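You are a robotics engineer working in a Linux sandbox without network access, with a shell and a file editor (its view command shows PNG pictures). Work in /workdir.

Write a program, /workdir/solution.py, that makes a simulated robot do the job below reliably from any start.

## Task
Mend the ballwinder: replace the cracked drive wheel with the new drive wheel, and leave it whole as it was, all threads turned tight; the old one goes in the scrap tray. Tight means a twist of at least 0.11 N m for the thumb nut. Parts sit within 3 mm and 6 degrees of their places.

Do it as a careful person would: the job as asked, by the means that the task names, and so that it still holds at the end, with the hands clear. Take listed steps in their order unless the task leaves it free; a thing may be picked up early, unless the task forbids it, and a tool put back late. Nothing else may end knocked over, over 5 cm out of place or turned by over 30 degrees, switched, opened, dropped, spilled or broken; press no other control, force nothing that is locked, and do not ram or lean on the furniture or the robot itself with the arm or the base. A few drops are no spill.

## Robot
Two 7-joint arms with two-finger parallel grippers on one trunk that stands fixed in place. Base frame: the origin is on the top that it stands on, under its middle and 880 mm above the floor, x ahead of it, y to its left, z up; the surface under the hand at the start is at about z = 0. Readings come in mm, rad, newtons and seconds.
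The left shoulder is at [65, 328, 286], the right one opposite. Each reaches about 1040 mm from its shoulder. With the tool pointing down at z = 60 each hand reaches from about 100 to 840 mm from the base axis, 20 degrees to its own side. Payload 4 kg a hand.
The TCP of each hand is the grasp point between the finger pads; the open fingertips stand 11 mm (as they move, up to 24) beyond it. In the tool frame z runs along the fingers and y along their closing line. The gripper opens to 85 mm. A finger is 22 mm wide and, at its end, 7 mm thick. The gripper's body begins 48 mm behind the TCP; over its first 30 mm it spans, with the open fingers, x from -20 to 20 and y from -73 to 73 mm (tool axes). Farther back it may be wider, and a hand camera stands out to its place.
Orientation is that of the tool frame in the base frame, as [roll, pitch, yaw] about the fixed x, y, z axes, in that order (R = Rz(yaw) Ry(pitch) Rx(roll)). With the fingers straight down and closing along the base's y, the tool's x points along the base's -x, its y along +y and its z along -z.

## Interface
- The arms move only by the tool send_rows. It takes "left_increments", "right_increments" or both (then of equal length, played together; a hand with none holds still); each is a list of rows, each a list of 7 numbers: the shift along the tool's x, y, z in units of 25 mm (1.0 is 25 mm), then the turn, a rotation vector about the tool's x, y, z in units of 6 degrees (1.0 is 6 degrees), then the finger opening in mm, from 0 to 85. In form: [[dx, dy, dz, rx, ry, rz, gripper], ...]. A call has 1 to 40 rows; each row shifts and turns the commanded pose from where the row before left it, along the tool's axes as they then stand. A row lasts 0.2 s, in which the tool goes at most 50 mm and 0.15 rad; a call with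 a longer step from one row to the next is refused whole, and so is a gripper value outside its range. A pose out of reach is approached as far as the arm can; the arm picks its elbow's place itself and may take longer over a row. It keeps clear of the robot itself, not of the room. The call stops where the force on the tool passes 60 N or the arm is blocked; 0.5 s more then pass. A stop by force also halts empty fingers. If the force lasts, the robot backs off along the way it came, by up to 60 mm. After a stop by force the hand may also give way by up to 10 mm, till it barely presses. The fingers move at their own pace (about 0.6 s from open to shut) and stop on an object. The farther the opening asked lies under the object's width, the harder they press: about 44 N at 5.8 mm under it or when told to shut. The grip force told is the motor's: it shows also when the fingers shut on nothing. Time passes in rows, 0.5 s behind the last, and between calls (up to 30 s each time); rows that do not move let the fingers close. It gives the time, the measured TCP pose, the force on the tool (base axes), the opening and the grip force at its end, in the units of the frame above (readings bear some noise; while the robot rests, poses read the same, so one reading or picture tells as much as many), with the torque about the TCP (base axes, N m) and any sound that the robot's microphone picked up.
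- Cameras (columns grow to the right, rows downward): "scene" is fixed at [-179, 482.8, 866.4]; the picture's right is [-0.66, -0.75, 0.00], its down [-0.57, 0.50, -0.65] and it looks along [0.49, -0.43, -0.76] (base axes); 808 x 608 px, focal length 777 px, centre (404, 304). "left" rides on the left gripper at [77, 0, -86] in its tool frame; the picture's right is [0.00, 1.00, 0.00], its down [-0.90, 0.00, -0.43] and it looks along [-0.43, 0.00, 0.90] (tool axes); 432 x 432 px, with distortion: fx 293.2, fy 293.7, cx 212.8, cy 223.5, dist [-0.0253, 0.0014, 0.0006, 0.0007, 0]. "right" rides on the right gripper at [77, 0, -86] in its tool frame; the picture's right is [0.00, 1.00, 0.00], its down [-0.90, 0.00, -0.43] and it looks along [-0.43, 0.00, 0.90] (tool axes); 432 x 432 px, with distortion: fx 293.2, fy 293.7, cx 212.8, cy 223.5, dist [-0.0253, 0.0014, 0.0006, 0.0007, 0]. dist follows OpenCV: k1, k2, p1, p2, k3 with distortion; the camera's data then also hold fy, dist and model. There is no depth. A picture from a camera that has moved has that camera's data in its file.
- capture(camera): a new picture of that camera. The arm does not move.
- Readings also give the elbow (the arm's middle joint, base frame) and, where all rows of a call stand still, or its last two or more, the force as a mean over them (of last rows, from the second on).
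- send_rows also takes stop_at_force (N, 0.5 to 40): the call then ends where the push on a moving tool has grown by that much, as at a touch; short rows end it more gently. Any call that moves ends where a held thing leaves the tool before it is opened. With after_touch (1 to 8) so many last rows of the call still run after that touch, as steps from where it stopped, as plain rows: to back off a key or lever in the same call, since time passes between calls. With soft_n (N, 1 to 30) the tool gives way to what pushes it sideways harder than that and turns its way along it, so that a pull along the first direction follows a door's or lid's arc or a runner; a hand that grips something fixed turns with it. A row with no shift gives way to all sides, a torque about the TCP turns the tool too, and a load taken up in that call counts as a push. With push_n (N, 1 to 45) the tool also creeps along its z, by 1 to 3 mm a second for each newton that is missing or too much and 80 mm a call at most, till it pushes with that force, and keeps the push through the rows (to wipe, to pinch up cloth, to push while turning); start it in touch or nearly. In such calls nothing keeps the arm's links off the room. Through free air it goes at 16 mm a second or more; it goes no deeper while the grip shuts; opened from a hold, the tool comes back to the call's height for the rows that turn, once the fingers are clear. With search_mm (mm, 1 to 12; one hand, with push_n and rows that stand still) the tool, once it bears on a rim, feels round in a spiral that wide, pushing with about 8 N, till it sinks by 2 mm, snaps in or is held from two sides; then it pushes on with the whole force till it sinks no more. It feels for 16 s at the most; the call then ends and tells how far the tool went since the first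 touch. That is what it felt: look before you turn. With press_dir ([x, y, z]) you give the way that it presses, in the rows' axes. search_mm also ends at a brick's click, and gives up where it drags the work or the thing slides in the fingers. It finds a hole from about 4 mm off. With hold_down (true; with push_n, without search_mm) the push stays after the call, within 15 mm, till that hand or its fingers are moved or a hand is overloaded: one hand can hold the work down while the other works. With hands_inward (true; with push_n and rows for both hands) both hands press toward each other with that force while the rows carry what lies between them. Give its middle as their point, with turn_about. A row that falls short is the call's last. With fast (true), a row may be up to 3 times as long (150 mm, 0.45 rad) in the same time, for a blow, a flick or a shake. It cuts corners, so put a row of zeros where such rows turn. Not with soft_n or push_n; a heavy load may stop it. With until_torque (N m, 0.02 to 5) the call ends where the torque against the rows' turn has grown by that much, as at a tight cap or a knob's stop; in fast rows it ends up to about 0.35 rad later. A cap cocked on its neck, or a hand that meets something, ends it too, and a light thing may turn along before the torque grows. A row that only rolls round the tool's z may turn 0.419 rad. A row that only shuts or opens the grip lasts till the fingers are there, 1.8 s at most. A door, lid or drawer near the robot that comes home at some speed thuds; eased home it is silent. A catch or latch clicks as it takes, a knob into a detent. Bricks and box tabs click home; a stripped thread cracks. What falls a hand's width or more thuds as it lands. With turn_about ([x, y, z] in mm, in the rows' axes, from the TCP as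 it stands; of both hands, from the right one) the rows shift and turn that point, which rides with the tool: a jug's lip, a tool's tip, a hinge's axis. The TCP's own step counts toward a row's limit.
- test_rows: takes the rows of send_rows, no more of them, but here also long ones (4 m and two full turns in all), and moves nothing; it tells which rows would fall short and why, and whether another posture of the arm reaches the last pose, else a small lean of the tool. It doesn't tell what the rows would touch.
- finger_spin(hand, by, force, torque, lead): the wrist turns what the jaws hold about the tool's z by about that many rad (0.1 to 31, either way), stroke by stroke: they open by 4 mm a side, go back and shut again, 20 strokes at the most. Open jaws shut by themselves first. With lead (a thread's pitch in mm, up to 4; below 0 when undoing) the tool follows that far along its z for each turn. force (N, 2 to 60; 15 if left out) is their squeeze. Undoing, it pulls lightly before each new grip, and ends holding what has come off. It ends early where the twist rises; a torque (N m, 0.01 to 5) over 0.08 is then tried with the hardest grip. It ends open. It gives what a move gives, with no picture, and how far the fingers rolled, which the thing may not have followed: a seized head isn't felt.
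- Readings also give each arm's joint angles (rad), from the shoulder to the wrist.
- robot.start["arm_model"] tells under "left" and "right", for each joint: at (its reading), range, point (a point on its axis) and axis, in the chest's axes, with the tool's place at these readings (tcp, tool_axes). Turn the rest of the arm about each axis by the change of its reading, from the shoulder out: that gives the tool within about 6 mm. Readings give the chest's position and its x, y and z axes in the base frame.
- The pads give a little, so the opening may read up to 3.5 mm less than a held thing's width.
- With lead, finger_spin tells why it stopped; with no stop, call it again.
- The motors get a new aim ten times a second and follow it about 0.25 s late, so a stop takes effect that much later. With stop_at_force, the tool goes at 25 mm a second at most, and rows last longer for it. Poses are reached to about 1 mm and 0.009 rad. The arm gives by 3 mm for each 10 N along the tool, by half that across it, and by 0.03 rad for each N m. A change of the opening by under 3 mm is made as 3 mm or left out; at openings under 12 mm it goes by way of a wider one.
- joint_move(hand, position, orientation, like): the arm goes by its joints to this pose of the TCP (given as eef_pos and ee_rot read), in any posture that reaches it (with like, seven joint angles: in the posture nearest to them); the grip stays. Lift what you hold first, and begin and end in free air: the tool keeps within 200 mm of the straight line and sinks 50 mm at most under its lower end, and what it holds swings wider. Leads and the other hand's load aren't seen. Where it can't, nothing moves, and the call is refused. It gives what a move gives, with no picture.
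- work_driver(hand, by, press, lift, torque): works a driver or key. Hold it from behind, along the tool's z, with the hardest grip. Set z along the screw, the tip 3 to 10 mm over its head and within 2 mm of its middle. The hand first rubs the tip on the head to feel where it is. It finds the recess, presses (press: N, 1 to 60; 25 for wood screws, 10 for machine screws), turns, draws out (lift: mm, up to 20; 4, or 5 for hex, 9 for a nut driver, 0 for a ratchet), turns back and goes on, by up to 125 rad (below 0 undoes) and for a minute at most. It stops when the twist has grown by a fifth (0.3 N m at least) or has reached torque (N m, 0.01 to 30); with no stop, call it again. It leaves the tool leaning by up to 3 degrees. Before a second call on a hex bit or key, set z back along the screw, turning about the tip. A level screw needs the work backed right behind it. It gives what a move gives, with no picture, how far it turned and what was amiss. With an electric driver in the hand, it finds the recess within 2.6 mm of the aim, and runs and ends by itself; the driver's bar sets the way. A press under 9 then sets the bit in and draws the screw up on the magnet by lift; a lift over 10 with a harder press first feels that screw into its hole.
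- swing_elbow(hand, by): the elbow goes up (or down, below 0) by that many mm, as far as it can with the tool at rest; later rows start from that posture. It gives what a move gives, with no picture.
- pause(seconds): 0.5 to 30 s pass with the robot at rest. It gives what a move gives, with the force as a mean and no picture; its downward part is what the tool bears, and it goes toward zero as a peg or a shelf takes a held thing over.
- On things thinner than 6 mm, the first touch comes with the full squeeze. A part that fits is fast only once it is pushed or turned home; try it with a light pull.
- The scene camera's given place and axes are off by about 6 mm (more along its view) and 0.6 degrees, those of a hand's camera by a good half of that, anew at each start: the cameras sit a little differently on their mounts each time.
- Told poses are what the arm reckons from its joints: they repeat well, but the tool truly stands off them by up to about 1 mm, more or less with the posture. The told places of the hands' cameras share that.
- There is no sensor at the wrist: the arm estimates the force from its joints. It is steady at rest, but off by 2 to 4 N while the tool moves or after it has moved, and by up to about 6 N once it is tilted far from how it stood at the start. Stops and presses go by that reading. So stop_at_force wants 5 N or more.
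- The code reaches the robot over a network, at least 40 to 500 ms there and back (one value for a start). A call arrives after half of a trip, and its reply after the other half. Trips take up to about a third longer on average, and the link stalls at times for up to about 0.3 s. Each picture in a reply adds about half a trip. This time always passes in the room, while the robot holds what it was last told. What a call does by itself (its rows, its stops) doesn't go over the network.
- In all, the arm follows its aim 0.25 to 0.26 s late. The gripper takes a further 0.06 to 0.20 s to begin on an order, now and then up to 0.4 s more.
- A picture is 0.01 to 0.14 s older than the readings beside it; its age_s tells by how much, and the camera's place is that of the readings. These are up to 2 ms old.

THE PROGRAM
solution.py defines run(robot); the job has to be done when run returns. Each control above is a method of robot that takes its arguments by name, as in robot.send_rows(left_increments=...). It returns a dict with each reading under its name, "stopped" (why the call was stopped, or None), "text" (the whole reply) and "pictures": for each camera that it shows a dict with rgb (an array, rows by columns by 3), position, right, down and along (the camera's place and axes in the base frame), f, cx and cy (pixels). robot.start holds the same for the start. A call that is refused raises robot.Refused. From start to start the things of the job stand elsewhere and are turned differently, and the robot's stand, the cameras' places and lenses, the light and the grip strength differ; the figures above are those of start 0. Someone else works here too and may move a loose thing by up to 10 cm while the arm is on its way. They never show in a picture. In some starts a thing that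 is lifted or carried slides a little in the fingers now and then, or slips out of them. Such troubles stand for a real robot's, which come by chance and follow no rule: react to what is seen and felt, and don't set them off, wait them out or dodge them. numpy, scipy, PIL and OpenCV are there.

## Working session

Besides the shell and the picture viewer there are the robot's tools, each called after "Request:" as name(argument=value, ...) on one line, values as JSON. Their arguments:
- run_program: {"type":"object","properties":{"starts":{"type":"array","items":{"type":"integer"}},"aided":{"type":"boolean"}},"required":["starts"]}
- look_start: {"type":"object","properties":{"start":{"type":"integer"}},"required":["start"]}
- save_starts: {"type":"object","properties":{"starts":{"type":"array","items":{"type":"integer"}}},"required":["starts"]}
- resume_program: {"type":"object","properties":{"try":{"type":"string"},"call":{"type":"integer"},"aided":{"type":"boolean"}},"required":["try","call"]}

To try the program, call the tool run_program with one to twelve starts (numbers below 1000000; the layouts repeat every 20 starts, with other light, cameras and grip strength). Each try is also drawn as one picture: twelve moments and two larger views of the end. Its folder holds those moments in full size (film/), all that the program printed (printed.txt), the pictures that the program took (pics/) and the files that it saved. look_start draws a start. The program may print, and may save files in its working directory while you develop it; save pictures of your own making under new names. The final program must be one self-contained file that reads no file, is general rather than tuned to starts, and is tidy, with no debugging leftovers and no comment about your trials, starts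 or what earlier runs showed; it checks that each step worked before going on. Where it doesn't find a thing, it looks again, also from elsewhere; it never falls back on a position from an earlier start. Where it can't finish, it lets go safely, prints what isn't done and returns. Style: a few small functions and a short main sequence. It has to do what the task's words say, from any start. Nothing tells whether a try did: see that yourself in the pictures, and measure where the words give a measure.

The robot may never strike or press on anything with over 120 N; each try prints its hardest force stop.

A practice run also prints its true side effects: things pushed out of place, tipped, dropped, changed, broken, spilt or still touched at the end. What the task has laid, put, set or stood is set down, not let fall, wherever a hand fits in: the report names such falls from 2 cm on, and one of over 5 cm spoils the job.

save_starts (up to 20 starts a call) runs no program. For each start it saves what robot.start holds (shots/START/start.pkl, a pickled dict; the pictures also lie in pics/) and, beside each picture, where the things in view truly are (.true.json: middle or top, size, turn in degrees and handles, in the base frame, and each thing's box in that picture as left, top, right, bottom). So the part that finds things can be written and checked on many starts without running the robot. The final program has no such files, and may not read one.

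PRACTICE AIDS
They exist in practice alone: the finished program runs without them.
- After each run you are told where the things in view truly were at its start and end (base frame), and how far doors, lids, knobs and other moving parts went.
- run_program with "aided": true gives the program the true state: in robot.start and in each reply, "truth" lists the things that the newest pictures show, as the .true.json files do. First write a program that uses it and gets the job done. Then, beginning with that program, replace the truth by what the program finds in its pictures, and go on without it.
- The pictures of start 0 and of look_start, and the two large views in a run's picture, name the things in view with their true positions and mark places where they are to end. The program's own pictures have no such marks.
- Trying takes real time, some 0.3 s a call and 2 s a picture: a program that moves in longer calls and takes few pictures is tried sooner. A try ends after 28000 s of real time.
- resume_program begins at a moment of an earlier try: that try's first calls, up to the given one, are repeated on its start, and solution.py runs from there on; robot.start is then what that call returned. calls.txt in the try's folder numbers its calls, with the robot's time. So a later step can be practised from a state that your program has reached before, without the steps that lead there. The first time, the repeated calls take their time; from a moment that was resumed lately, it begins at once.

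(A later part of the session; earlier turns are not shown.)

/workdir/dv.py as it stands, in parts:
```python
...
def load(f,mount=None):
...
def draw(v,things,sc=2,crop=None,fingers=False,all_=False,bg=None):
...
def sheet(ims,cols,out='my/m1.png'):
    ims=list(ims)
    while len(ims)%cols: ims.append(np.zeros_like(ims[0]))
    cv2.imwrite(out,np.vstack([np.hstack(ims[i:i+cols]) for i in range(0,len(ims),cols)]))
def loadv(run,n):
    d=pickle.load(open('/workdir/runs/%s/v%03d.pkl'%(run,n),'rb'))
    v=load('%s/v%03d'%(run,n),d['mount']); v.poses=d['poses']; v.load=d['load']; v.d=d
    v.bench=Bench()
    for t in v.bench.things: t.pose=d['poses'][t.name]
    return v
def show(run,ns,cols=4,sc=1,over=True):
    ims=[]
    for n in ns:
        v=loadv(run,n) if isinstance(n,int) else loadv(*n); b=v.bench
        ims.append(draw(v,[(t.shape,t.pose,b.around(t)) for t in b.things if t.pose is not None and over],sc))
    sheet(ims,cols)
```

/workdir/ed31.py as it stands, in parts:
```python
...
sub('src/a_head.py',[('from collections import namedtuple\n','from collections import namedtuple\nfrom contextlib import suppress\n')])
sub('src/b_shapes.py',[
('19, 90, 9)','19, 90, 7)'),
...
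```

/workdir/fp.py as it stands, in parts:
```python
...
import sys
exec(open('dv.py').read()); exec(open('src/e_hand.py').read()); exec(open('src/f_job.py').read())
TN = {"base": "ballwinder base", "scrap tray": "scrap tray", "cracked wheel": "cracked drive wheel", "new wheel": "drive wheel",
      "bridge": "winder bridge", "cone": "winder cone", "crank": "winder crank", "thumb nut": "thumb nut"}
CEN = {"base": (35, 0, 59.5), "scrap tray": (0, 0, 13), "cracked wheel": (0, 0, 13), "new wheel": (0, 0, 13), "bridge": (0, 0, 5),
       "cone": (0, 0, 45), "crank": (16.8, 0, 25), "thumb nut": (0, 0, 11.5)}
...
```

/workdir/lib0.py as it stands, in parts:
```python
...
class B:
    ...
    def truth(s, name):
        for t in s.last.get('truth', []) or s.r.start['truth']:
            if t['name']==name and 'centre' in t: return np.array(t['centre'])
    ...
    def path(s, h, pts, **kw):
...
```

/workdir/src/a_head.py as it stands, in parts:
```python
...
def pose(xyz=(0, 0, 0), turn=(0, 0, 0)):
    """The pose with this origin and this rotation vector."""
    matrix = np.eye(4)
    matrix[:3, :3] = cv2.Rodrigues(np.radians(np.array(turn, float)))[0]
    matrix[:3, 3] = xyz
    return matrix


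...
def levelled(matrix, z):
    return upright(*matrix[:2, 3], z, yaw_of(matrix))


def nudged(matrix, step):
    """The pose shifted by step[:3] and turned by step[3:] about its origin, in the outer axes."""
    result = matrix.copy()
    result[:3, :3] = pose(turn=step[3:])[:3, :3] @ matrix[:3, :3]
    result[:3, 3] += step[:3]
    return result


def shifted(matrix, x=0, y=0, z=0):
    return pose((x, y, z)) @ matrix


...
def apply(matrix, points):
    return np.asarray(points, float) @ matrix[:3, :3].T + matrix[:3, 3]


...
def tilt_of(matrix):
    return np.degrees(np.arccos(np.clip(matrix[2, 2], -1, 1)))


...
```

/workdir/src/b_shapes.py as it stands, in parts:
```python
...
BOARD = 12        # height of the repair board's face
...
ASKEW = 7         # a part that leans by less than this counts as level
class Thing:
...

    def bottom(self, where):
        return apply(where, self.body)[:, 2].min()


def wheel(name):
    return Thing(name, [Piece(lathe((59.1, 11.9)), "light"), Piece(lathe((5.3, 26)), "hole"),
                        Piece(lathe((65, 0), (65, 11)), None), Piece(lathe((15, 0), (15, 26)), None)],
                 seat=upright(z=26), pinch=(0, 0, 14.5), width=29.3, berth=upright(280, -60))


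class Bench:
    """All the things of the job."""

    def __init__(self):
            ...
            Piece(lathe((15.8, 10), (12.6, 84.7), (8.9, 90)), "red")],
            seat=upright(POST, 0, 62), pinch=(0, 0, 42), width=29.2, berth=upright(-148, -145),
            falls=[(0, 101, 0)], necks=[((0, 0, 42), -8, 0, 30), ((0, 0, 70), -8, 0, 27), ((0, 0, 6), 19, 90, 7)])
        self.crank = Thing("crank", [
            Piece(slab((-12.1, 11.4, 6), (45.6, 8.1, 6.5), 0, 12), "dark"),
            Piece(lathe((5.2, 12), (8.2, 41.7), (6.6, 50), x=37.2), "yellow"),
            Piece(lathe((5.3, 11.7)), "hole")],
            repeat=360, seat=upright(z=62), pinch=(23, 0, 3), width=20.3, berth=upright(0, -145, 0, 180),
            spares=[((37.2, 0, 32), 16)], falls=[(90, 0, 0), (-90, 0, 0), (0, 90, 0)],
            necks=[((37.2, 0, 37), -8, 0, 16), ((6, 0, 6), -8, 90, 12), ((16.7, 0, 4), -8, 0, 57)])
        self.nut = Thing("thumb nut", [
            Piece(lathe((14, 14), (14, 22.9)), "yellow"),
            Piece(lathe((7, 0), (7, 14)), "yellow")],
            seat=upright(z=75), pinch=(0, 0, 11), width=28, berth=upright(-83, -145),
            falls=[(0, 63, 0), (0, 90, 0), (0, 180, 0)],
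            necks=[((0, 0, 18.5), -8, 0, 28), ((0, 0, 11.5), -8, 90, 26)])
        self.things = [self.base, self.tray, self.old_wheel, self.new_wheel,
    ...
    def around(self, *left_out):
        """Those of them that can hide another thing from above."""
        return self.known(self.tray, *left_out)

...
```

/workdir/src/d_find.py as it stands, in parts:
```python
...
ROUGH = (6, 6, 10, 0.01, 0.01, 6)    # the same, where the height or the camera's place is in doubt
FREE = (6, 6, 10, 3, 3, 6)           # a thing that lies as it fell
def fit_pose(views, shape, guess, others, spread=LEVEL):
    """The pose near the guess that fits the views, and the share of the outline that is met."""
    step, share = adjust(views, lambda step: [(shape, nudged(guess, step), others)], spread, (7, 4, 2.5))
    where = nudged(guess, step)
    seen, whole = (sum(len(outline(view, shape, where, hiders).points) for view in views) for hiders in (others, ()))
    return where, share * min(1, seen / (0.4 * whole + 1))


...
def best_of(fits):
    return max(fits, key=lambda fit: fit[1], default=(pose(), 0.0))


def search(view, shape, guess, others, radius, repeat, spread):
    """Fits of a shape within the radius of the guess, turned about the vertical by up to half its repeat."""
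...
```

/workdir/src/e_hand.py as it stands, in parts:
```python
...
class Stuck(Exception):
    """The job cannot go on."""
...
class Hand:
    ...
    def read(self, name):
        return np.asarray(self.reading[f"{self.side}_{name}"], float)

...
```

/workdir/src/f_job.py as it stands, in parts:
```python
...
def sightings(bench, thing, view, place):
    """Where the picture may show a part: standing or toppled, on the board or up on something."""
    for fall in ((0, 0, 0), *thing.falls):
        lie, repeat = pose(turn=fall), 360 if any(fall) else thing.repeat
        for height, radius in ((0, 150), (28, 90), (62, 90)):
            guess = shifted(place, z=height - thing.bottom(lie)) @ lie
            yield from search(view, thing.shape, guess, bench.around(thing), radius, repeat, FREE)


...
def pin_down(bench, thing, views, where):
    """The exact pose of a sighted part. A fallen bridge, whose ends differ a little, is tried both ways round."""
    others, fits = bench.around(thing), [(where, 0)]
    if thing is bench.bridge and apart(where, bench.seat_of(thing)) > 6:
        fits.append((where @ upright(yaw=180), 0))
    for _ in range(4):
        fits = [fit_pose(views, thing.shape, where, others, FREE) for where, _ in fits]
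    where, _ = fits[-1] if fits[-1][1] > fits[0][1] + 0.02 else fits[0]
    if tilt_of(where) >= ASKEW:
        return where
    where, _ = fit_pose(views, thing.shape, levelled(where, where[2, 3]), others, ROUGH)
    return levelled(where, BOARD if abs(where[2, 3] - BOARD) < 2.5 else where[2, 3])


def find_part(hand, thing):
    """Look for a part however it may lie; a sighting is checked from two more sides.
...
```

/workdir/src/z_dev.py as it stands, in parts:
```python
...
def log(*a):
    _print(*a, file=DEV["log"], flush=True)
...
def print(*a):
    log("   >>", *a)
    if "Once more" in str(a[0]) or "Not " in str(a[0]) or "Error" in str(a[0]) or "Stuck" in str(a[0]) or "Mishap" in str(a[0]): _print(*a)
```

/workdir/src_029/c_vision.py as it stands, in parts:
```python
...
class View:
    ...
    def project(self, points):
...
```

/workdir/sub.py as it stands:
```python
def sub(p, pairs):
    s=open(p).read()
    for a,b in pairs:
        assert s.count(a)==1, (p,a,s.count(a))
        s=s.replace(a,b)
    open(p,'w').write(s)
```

```bash
cd /workdir && grep -h -E "found (crank|cone|thumb nut).*TILT" runs/0*/log.txt | sed 's/.*found //' | sort | cut -c1-120 | awk '{print}' | head -70; sed -n '/v022/,/v031/p' runs/035_start122/log.txt | cut -c1-150
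cat > t8.py <<'E'
exec(open('dv.py').read())
from scipy.spatial import ConvexHull
b=Bench()
for t in (b.crank,b.nut,b.cone):
    h=ConvexHull(t.body); A={}
    for s,e in zip(h.simplices,h.equations):
        p=t.body[s]; a=np.linalg.norm(np.cross(p[1]-p[0],p[2]-p[0]))/2
        k=tuple(np.round(e[:3],2)); A[k]=A.get(k,0)+a
    print(t.name)
    for k,a in sorted(A.items(),key=lambda kv:-kv[1])[:8]: print('  ',np.array(k),round(a),'tilt %.1f'%np.degrees(np.arccos(-k[2])))
E
python3 t8.py
```

```text
cone [300.4 201.9  43.8] tilt 103 err[0.6 0.5 1.4] TILT101
cone [305.  201.3  42.7] tilt 102 err[-1.2  0.2  1.1] TILT101
cone [313.2 228.4  43.5] tilt 102 err[-0.1  0.1  2. ] TILT101
cone [340.9 286.7  42.6] tilt 102 err[-0.5  0.6  1.3] TILT101
cone [341.2 293.4  42.7] tilt 102 err[0.1 1.2 0.9] TILT101
cone [348.2  -8.   42.2] tilt 101 err[ 0.1 -1.2  1.6] TILT101
cone [348.4 197.8  39.1] tilt 99 err[-0.1 -1.1 -0.2] TILT101
cone [348.5 197.8  39.2] tilt 99 err[ 0.  -1.  -0.2] TILT101
cone [348.5 198.   39.8] tilt 100 err[-0.  -0.9  0. ] TILT101
cone [348.5 198.1  40.1] tilt 100 err[ 0.1 -0.7  0.7] TILT101
cone [348.6 198.7  41.3] tilt 101 err[ 0.  -0.3  1.1] TILT101
cone [348.7 198.   40.2] tilt 100 err[-0.  -0.9  0.5] TILT101
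cone [349.   -1.7  40.6] tilt 100 err[-0.1 -0.6  0.8] TILT101
cone [349.  197.8  38.8] tilt 99 err[ 0.3 -1.  -0.1] TILT101
cone [349.  197.9  39.7] tilt 99 err[ 0.4 -0.9  0.3] TILT101
cone [349.3 199.8  43.3] tilt 104 err[0.5 0.2 0.4] TILT101
cone [351.  -11.3  43.4] tilt 102 err[-0.4 -1.   2.4] TILT101
cone [351.1  -7.9  41.7] tilt 101 err[ 0.5 -1.1  1.3] TILT101
cone [352.  -10.9  42.1] tilt 101 err[ 0.8 -1.1  1.8] TILT101
cone [359.4  -2.9  45.5] tilt 104 err[0.2 0.1 2.9] TILT101
cone [360.1  -2.3  43.8] tilt 103 err[ 0.3 -0.5  2. ] TILT101
cone [371.1   0.6  43. ] tilt 105 err[-0.4 -0.1  1.3] TILT103
cone [373.   47.5  41.3] tilt 103 err[-0.1  0.9 -0.7] TILT101
cone [375.2   7.8  42. ] tilt 104 err[-0.1  0.9 -0.5] TILT101
cone [396.7 153.8  41.3] tilt 102 err[ 0.4  1.7 -0.3] TILT101
cone [426.9 -14.   38.6] tilt 98 err[-0.3 -0.4  1.4] TILT100
crank [169.2 -77.8  23.4] tilt 91 err[ 1.  -0.3 -0. ] yaw+0.2 TILT91
crank [178.7 -42.   23.2] tilt 93 err[ 0.4 -0.4 -0.8] yaw+0.5 TILT91
crank [218.3 -66.4  66.8] tilt 98 err[-3.9 13.9 26.9] yaw+81.6 TILT139
crank [232.5   5.6   6.3] tilt 17 err[ 6.1 39.8  4.9] yaw-9.0 TILT139
crank [246.4  83.1  57.4] tilt 108 err[ 2.4  5.5 12.2] yaw+10.5 TILT126
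crank [292.   49.4  26.4] tilt 94 err[-1.7  0.   0.6] yaw+0.2 TILT91
crank [293.6  49.9  24.6] tilt 91 err[-0.3  0.5  0.8] yaw-0.0 TILT91
crank [293.7  49.3  23.5] tilt 91 err[-0.3 -0.1  0.1] yaw-0.2 TILT91
crank [293.8  49.3  23.1] tilt 91 err[-0.2 -0.2 -0.3] yaw-0.1 TILT91
crank [293.8  49.4  23.7] tilt 91 err[-0.2 -0.1  0.3] yaw-0.1 TILT91
crank [293.9  49.6  23.5] tilt 91 err[-0.1  0.1  0.1] yaw-0.1 TILT91
crank [293.9  49.6  24.1] tilt 91 err[-0.1  0.2  0.5] yaw-0.1 TILT91
crank [293.9  49.8  24.3] tilt 91 err[-0.1  0.3  0.7] yaw-0.1 TILT91
crank [294.   49.3  23.7] tilt 91 err[ 0.  -0.2  0.1] yaw-0.1 TILT91
crank [294.   49.7  24.2] tilt 91 err[-0.   0.3  0.8] yaw-0.3 TILT91
crank [330.1 252.4  28.6] tilt 88 err[-1.6  0.3  4.1] yaw-0.2 TILT91
crank [375.1 296.4  22.6] tilt 91 err[-0.1  0.   0.3] yaw+0.1 TILT91
crank [445.1 188.9  22.2] tilt 92 err[ 0.1 -0.5 -1.1] yaw-0.5 TILT91
crank [445.2 188.7  23.8] tilt 92 err[ 0.2 -0.8  0. ] yaw-0.2 TILT91
crank [469.1 139.4  10.2] tilt 86 err[ 97.  -66.7  -9.4] yaw-5.9 TILT139
crank [471.8 140.2   1.8] tilt 71 err[ 98.  -65.7 -10.6] yaw-4.7 TILT139
crank [504.5  26.4  53.3] tilt 92 err[ 104.7 -221.    14.7] yaw-14.8 TILT139
thumb nut [ 398.2 -151.8   37.2] tilt 175 err[-0.6  0.3  1.7] TILT180
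thumb nut [ 399.4 -151.2   38.5] tilt 174 err[0.3 0.7 3.1] TILT180
thumb nut [ 399.4 -151.3   38.9] tilt 176 err[0.4 1.  3.4] TILT180
thumb nut [ 399.5 -150.2   38.1] tilt 172 err[0.3 1.1 2.7] TILT180
thumb nut [ 399.7 -150.2   38.8] tilt 172 err[0.5 1.2 3.5] TILT180
thumb nut [ 429.  -148.6   25.5] tilt 85 err[ 1.1 -0.2  0.5] TILT90
thumb nut [292.7 -63.7  34.5] tilt 0 err[  1.7   0.3 -16. ] TILT180
thumb nut [332.1 -61.7  36.5] tilt 177 err[ 0.6 -0.9  1. ] TILT180
thumb nut [334.7 124.4  16.9] tilt 61 err[ 1.5 -0.8 -1.5] TILT63
thumb nut [386.9  11.6  35.9] tilt 177 err[ 0.5 -1.5  0.4] TILT180
thumb nut [396.5  67.2  20.9] tilt 68 err[1.4 1.7 1.2] TILT64
thumb nut [397.7  44.1  18.4] tilt 64 err[ 1.3 -0.7 -0.6] TILT64
thumb nut [397.7  61.5  20.8] tilt 68 err[0.7 1.  1.1] TILT64
thumb nut [398.8  43.8  18.4] tilt 63 err[ 0.9 -1.2 -0.4] TILT64
thumb nut [400.    3.2  20.4] tilt 66 err[-0.2  0.8  1.2] TILT62
thumb nut [400.   -7.1  17.1] tilt 60 err[ 1.3 -1.2 -1.1] TILT62
thumb nut [402.3  14.1  26.1] tilt 90 err[ 2.5 -0.3  0.1] TILT90
thumb nut [402.3  14.5  26. ] tilt 90 err[ 2.5  0.1 -0.1] TILT90
thumb nut [402.5  14.1  26.3] tilt 91 err[ 2.5 -0.2  0.1] TILT90
thumb nut [403.2  11.4  25.3] tilt 90 err[ 1.4 -1.  -0.7] TILT90
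thumb nut [477.7  -5.6   5.7] tilt 0 err[ 1.7 -0.6 -3.8] TILT29
thumb nut [478.2  -6.1   4.7] tilt 0 err[ 1.2 -1.1 -3.8] TILT32
  255 v022 measure_again >> base err[ 0.6 -0.2  0.5] yaw-0.2 crank err[ 0.2  2.6 -1. ] yaw+1.2 TILT6
  297 v025 find_part >> found thumb nut [ 399.4 -151.2   38.5] tilt 174 err[0.3 0.7 3.1] TILT180
  307 v026 glimpse thumb nut 0.73 err[ 0.5 -3.3  3.1] TILT180
  312 v027 glimpse thumb nut 0.52 err[ 0.1 -7.3  3.1] TILT180
   >> Once more: the thumb nut is not between the fingers.
   !! thumb nut believed [ 399.2 -159.2   38.5] tool [ 398.6 -163.5   42.2] w 42.6 true ([399.0, -153.0, 24.0], 1.0, 180, [12.0, 35.0])
  315 v028 empty_hand
  330 v031 measure_again >> base err[ 0.6 -0.2  0.5] yaw-0.2 crank err[ 0.4  2.6 -1. ] yaw+1.8 TILT6
crank
   [0.07 1.   0.  ] 1217 tilt 90.0
   [ 0.07 -1.    0.  ] 1217 tilt 90.0
   [ 0.  0. -1.] 1089 tilt 0.0
   [-0.66  0.    0.75] 309 tilt 138.6
   [-0.06  0.98  0.19] 183 tilt 101.0
   [-0.06 -0.98  0.19] 183 tilt 101.0
   [-0. -0.  1.] 136 tilt 180.0
   [-1.  0. -0.] 130 tilt 90.0
thumb nut
   [-0. -0.  1.] 612 tilt 180.0
   [ 0. -0. -1.] 153 tilt 0.0
   [ 0.89 -0.09 -0.45] 32 tilt 63.3
   [-0.57 -0.69 -0.45] 32 tilt 63.3
   [-0.89 -0.09 -0.45] 32 tilt 63.3
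   [ 0.69 -0.57 -0.45] 32 tilt 63.3
   [-0.09 -0.89 -0.45] 32 tilt 63.3
   [ 0.57 -0.69 -0.45] 32 tilt 63.3
cone
   [ 0.  0. -1.] 2693 tilt 0.0
   [-0.  0.  1.] 247 tilt 180.0
   [ 0.58 -0.79  0.2 ] 118 tilt 101.5
   [-0.58 -0.79  0.2 ] 118 tilt 101.5
   [ 0.97 -0.14  0.2 ] 118 tilt 101.5
   [ 0.79 -0.58  0.2 ] 118 tilt 101.5
   [ 0.33 -0.92  0.2 ] 118 tilt 101.5
   [-0.14 -0.97  0.2 ] 118 tilt 101.5
```

```bash
cd /workdir && rm -rf src_035 && cp -r src src_035 && cat > ed34.py <<'E'
from sub import sub
sub('src/b_shapes.py',[
("falls=[(90, 0, 0), (-90, 0, 0), (0, 90, 0)],","falls=[(90, 3, -3), (-90, 3, 3), (0, 90, 0), (0, -139, 0)],"),
("""    def bottom(self, where):
        return apply(where, self.body)[:, 2].min()
""","""    def bottom(self, where):
        return apply(where, self.body)[:, 2].min()

    def lies(self):
        \"\"\"The ways in which it can rest on a level face, standing first.\"\"\"
        return [pose(turn=fall) for fall in ((0, 0, 0), *self.falls)]

    def tip_to_rest(self, where):
        \"\"\"The least turn, as a rotation vector, that takes a pose into one of those.\"\"\"
        up = max((where[:3, :3] @ lie[2, :3] for lie in self.lies()), key=lambda up: up[2])
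        return Rotation.align_vectors([(0, 0, 1)], [up])[0].as_rotvec(degrees=True)
"""),
])
sub('src/f_job.py',[
("""    for fall in ((0, 0, 0), *thing.falls):
        lie, repeat = pose(turn=fall), 360 if any(fall) else thing.repeat
""","""    for lie in thing.lies():
        repeat = 360 if tilt_of(lie) else thing.repeat
"""),
("""    if tilt_of(where) >= ASKEW:
        return where
    where, _ = fit_pose(views, thing.shape, levelled(where, where[2, 3]), others, ROUGH)
    return levelled(where, BOARD if abs(where[2, 3] - BOARD) < 2.5 else where[2, 3])
""","""    tip, leeway = thing.tip_to_rest(where), 1.5 if tilt_of(where) > 45 else 1
    if np.linalg.norm(tip) >= ASKEW * leeway:
        return where
    where, _ = fit_pose(views, thing.shape, nudged(where, np.r_[0, 0, 0, tip]), others, ROUGH)
    gap = thing.bottom(where) - BOARD
    return shifted(where, z=-gap) if abs(gap) < 2.5 * leeway else where
"""),
])
E
python3 ed34.py && cat > t9.py <<'E'
exec(open('fp.py').read().split('def test')[0])
import re,os
from multiprocessing import Pool
class Replay(Hand):
    def __init__(s,run,ns):
        s.vs=[loadv(run,n) for n in ns]; s.bench=s.vs[0].bench; s.side='right'; s.sign=-1; s.load=None; s.used=0
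    def look_from(s,*a):
        if s.used>=len(s.vs): raise Stuck('no more')
        s.used+=1; return s.vs[s.used-1]
def one(job):
    run,a,b,name,line=job
    try:
        h=Replay(run,range(a+1,b+1)); t=[t for t in h.bench.things if t.name==name][0]; t0=time.time()
        w=find_part(h,t); tr=[v.truth[TN[name]] for v in h.vs if TN[name] in v.truth][-1]
        return '%s v%d %s: views %d/%d tilt %.0f/%d err %s  %.0fs | was %s'%(run,b,name,h.used,len(h.vs),tilt_of(w),tr['tilt'],np.round(apply(w,CEN[name])-tr['centre'],1),time.time()-t0,line)
    except Exception as e: return '%s v%d %s: %r | was %s'%(run,b,name,e,line)
jobs=[]
for f in sorted(glob.glob('runs/%s_*/log.txt'%sys.argv[1])):
    run=f.split('/')[1]; prev=None
    for l in open(f):
        m=re.match(r'\s*\d+ v(\d+) (\w+)(.*)',l)
        if not m: continue
        if m[2]=='find_part' and prev is not None:
            name=re.search(r'found ([a-z ]+) \[',l)[1]
            if 'wheel' not in name: jobs.append((run,prev,int(m[1]),name,l.strip().split('] ',1)[1] if '] t' in l else l.strip()))
        prev=int(m[1])
cv2.setNumThreads(1)
with Pool(os.cpu_count()) as p:
    for r in p.imap(one,jobs): print(r,flush=True)
E
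nproc; OMP_NUM_THREADS=1 OPENBLAS_NUM_THREADS=1 timeout 570 python3 t9.py 035
```

```text
2
035_start120 v28 crank: views 3/13 tilt 139/139 err [ 1.6 -0.4  0.8]  136s | was tilt 17 err[ 6.1 39.8  4.9] yaw-9.0 TILT139
035_start120 v45 crank: views 3/12 tilt 139/139 err [ 1.1 -0.5  0.8]  138s | was tilt 98 err[-3.9 13.9 26.9] yaw+81.6 TILT139
035_start120 v61 crank: views 3/9 tilt 139/139 err [ 0.2 -0.2  0.8]  144s | was tilt 86 err[ 97.  -66.7  -9.4] yaw-5.9 TILT139
035_start120 v79 crank: views 3/12 tilt 139/139 err [-0.3 -0.3  0.8]  144s | was tilt 71 err[ 98.  -65.7 -10.6] yaw-4.7 TILT139
035_start120 v95 crank: views 3/11 tilt 139/139 err [-0.3 -1.2  0.8]  135s | was tilt 92 err[ 104.7 -221.    14.7] yaw-14.8 TILT139
035_start121 v23 cone: views 3/3 tilt 101/101 err [ 0.2 -0.   1. ]  33s | was tilt 103 err[0.6 0.5 1.4] TILT101
035_start121 v34 cone: views 3/3 tilt 101/101 err [0.1 1.6 1. ]  36s | was tilt 102 err[0.1 1.2 0.9] TILT101
035_start121 v44 cone: views 3/3 tilt 0/0 err [ 0.1 -0.  -1.6]  35s | was tilt 0 err[ 0.1 -0.  -0. ]
```

```bash
cd /workdir && cat > ed35.py <<'E'
from sub import sub
sub('src/f_job.py',[
("""    tip, leeway = thing.tip_to_rest(where), 1.5 if tilt_of(where) > 45 else 1
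    if np.linalg.norm(tip) >= ASKEW * leeway:
        return where
    where, _ = fit_pose(views, thing.shape, nudged(where, np.r_[0, 0, 0, tip]), others, ROUGH)
    gap = thing.bottom(where) - BOARD
    return shifted(where, z=-gap) if abs(gap) < 2.5 * leeway else where
""","""    tip, toppled = thing.tip_to_rest(where), tilt_of(where) > 45
    if np.linalg.norm(tip) >= (10 if toppled else ASKEW):
        return where
    where, _ = fit_pose(views, thing.shape, nudged(where, np.r_[0, 0, 0, tip]), others, ROUGH)
    gap = (thing.bottom(where) if toppled else where[2, 3]) - BOARD
    return shifted(where, z=-gap) if abs(gap) < (4 if toppled else 2.5) else where
"""),
])
E
python3 ed35.py; sed -i "s/^cv2.setNumThreads(1)/jobs=[j for j in jobs if len(sys.argv)<3 or re.search(sys.argv[2],'%s %s'%(j[0],j[3]))]\ncv2.setNumThreads(1)/" t9.py; OMP_NUM_THREADS=1 OPENBLAS_NUM_THREADS=1 timeout 570 python3 t9.py 035 '122|121 crank'
```

```text
035_start121 v97 crank: views 6/11 tilt 90/126 err [-15.3   1.2 -11.2]  334s | was tilt 108 err[ 2.4  5.5 12.2] yaw+10.5 TILT126
035_start121 v108 crank: views 3/3 tilt 90/91 err [-0.2  0.  -0.2]  149s | was tilt 91 err[-0.1  0.   0.3] yaw+0.1 TILT91
035_start121 v118 crank: views 3/3 tilt 0/0 err [ 0.3 -0.   0. ]  167s | was tilt 0 err[ 0.3 -0.   0. ] yaw+0.2
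035_start122 v13 thumb nut: views 3/3 tilt 0/180 err [  1.8   0.3 -15.7]  75s | was tilt 0 err[  1.7   0.3 -16. ] TILT180
035_start122 v25 thumb nut: views 3/3 tilt 180/180 err [ 0.3  0.2 -0.6]  80s | was tilt 174 err[0.3 0.7 3.1] TILT180
035_start122 v34 thumb nut: views 3/3 tilt 180/180 err [-0.   0.  -0.6]  79s | was tilt 172 err[0.3 1.1 2.7] TILT180
035_start122 v43 thumb nut: views 3/3 tilt 180/180 err [ 0.3  0.1 -0.6]  83s | was tilt 172 err[0.5 1.2 3.5] TILT180
035_start122 v52 thumb nut: views 3/3 tilt 180/180 err [ 0.1  0.2 -0.6]  77s | was tilt 176 err[0.4 1.  3.4] TILT180
```

```bash
cd /workdir && sed -n '/v086/,/v109/p' runs/035_start121/log.txt | cut -c1-190; cat > t7.py <<'E'
exec(open('dv.py').read())
show('035_start121',[87,88,89,90,91,92,98,99],4,1,False)
E
python3 t7.py
```

```text
  712 v086 measure_again >> base err[-0.2 -0.1  0.5] yaw+0.3 crank err[-37.9  60.4 141.8] yaw+25.7 TILT126
  878 v097 find_part >> found crank [246.4  83.1  57.4] tilt 108 err[ 2.4  5.5 12.2] yaw+10.5 TILT126
  882 v098 glimpse thumb nut 0.95 err[-0.1 -0.7 -0.5]
  888 v099 glimpse crank 0.53 err[ 0.6  0.8 12.2] yaw+0.6 TILT126
  896 v100 glimpse crank 0.49 err[ 0.7 -1.5 12.2] yaw-1.4 TILT126
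  898 v101 take_hold crank err[-3.3 -4.5 12.2] yaw-6.4 TILT126 w 12.0 32.1
   >> let go crank tilt 108 [ 1.2  1.   0.3  0.9 -0.3  1.2 -2.3] [183.9  11.9 497.2]
  913     send ['right hand out of reach, approached as far as the arm can: row 4 (row 4: joint 4, 6 at its end (1 is at the shoulder); short by 36.0 mm and 0.0 rad)'] None None
   >> Once more: the crank had toppled.
   !! crank believed [374.4 286.   55.4] tool [279.8   0.8 340.2] w 30.5 true ([365.0, 268.0, 22.0], -166.0, 91, [7.0, 36.0])
  928 v102 empty_hand
  939 v105 measure_again >> base err[-0.2 -0.1  0.5] yaw+0.3 crank err[-2.7 -7.  21.6] yaw-8.8 TILT91
  981 v108 find_part >> found crank [375.1 296.4  22.6] tilt 91 err[-0.1  0.   0.3] yaw+0.1 TILT91
  992 v109 glimpse crank 0.89 err[ 0.1 -0.4  0.3] yaw+1.4 TILT91
```

View /workdir/my/m1.png

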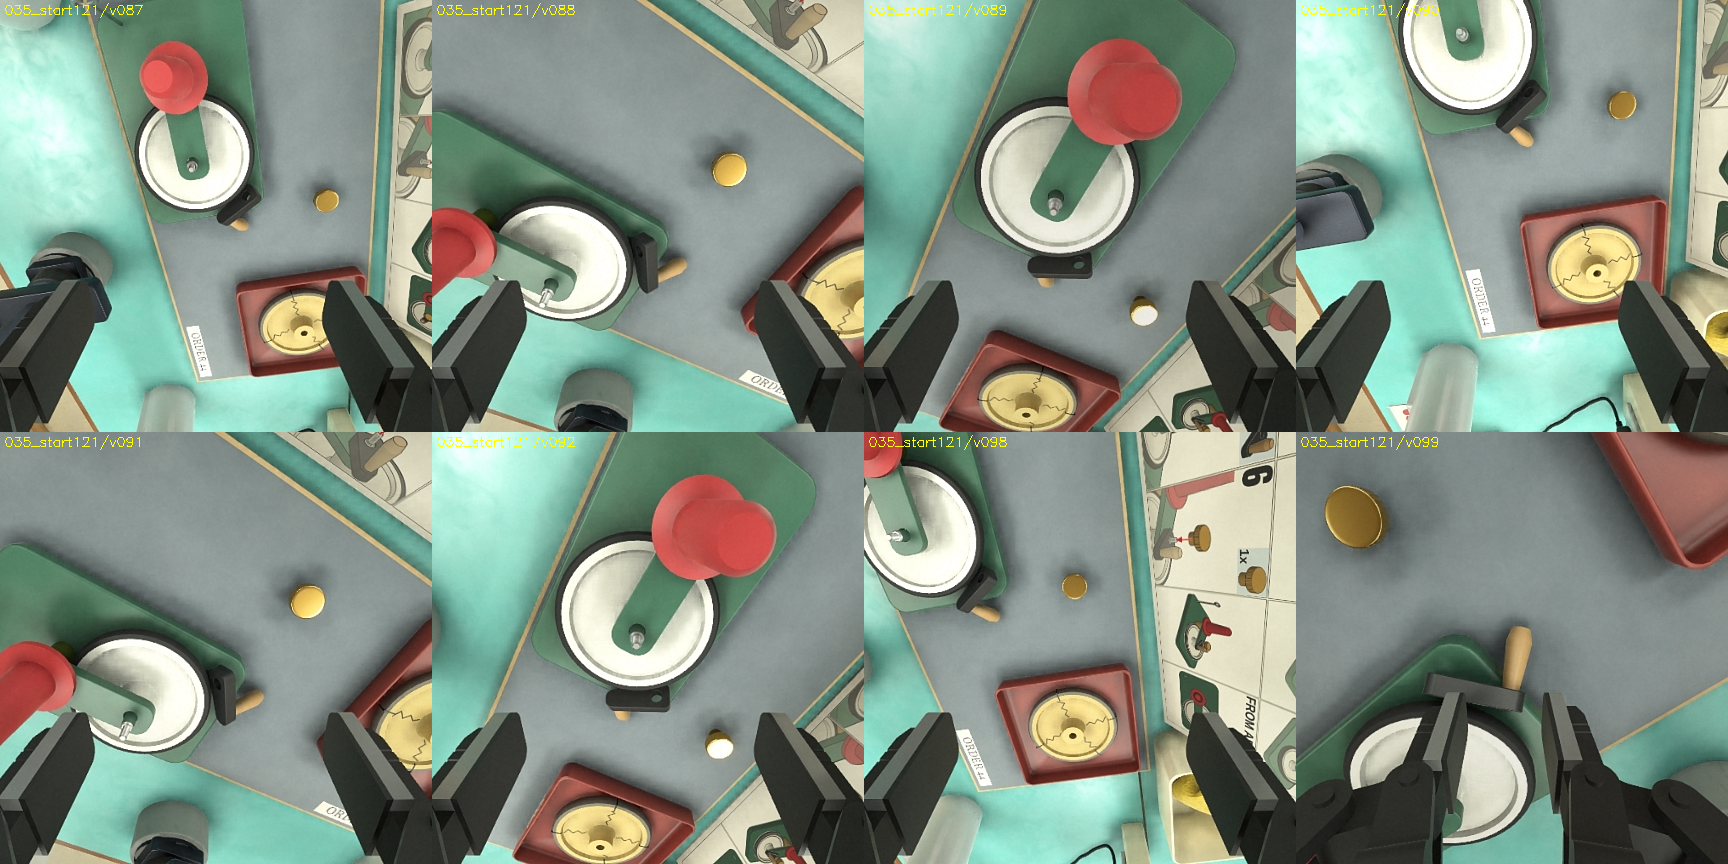

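```bash
cd /workdir && cat > t10.py <<'E'
src=open('t9.py').read(); exec(src.split('def one')[0])
cv2.setNumThreads(1)
import pickle
def tipped(thing,where,turn):
    mid=thing.body.mean(axis=0)
    return nudged(where@pose(mid),np.r_[0,0,0,turn])@pose(-mid)
if not os.path.exists('c121.pkl'):
    h=Replay('035_start121',range(87,98)); t=h.bench.crank; keep={}
    def pin_down(bench,thing,views,where): keep.update(w=where,n=[v.name for v in views]); return where
    find_part(h,t); pickle.dump(keep,open('c121.pkl','wb'))
keep=pickle.load(open('c121.pkl','rb')); print(keep['n'])
vs=[loadv('035_start121',int(n[-3:])) for n in keep['n']]; b=vs[0].bench; t=b.crank; tr=vs[0].truth[TN['crank']]; o=b.around(t)
for turn in ((0,0,0),(25,0,0),(-25,0,0),(0,25,0),(0,-25,0)):
    w=tipped(t,keep['w'],turn); out=[]; t0=time.time()
    for k in range(6):
        w,s=fit_pose(vs,t.shape,w,o,FREE); out.append('%.2f t%.0f e%.0f'%(s,tilt_of(w),np.linalg.norm(apply(w,CEN['crank'])-tr['centre'])))
    print(turn,*out,'%.0fs'%(time.time()-t0),sep=' | ')
E
OMP_NUM_THREADS=1 OPENBLAS_NUM_THREADS=1 timeout 570 python3 t10.py
```

```text
['035_start121/v087', '035_start121/v088', '035_start121/v089']
(0, 0, 0) | 0.65 t95 e18 | 0.64 t95 e18 | 0.65 t95 e18 | 0.64 t95 e18 | 0.65 t95 e18 | 0.65 t95 e18 | 1s
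(25, 0, 0) | 0.57 t103 e11 | 0.68 t107 e9 | 0.68 t108 e9 | 0.69 t108 e9 | 0.69 t108 e8 | 0.72 t110 e7 | 1s
(-25, 0, 0) | 0.65 t86 e26 | 0.63 t87 e26 | 0.63 t87 e26 | 0.63 t88 e26 | 0.63 t88 e26 | 0.63 t89 e26 | 1s
(0, 25, 0) | 0.66 t115 e13 | 0.67 t115 e13 | 0.64 t115 e13 | 0.64 t115 e13 | 0.67 t115 e13 | 0.67 t115 e13 | 1s
(0, -25, 0) | 0.59 t76 e22 | 0.64 t77 e22 | 0.64 t77 e22 | 0.62 t77 e22 | 0.61 t78 e22 | 0.63 t79 e22 | 1s
```

```bash
cd /workdir && cat >> t10.py <<'E'
w=keep['w']
for r in range(3):
    fits=[]
    for turn in ((0,0,0),(20,0,0),(-20,0,0),(0,20,0),(0,-20,0)):
        f=(tipped(t,w,turn),0)
        for k in range(4): f=fit_pose(vs,t.shape,f[0],o,FREE)
        fits.append(f)
    w,s=best_of(fits); print('%.2f t%.0f e%.0f'%(s,tilt_of(w),np.linalg.norm(apply(w,CEN['crank'])-tr['centre'])),[round(f[1],2) for f in fits])
sheet([draw(v,[(t.shape,w,o)],4,crop=(*np.round(v.project(apply(w,CEN['crank']))).astype(int).tolist(),50)) for v in vs],3)
E
OMP_NUM_THREADS=1 OPENBLAS_NUM_THREADS=1 timeout 570 python3 t10.py | tail -3
```

```text
0.71 t110 e7 [0.64, 0.71, 0.64, 0.68, 0.61]
0.96 t125 e1 [0.71, 0.57, 0.66, 0.96, 0.61]
0.96 t125 e1 [0.96, 0.96, 0.96, 0.96, 0.96]
```

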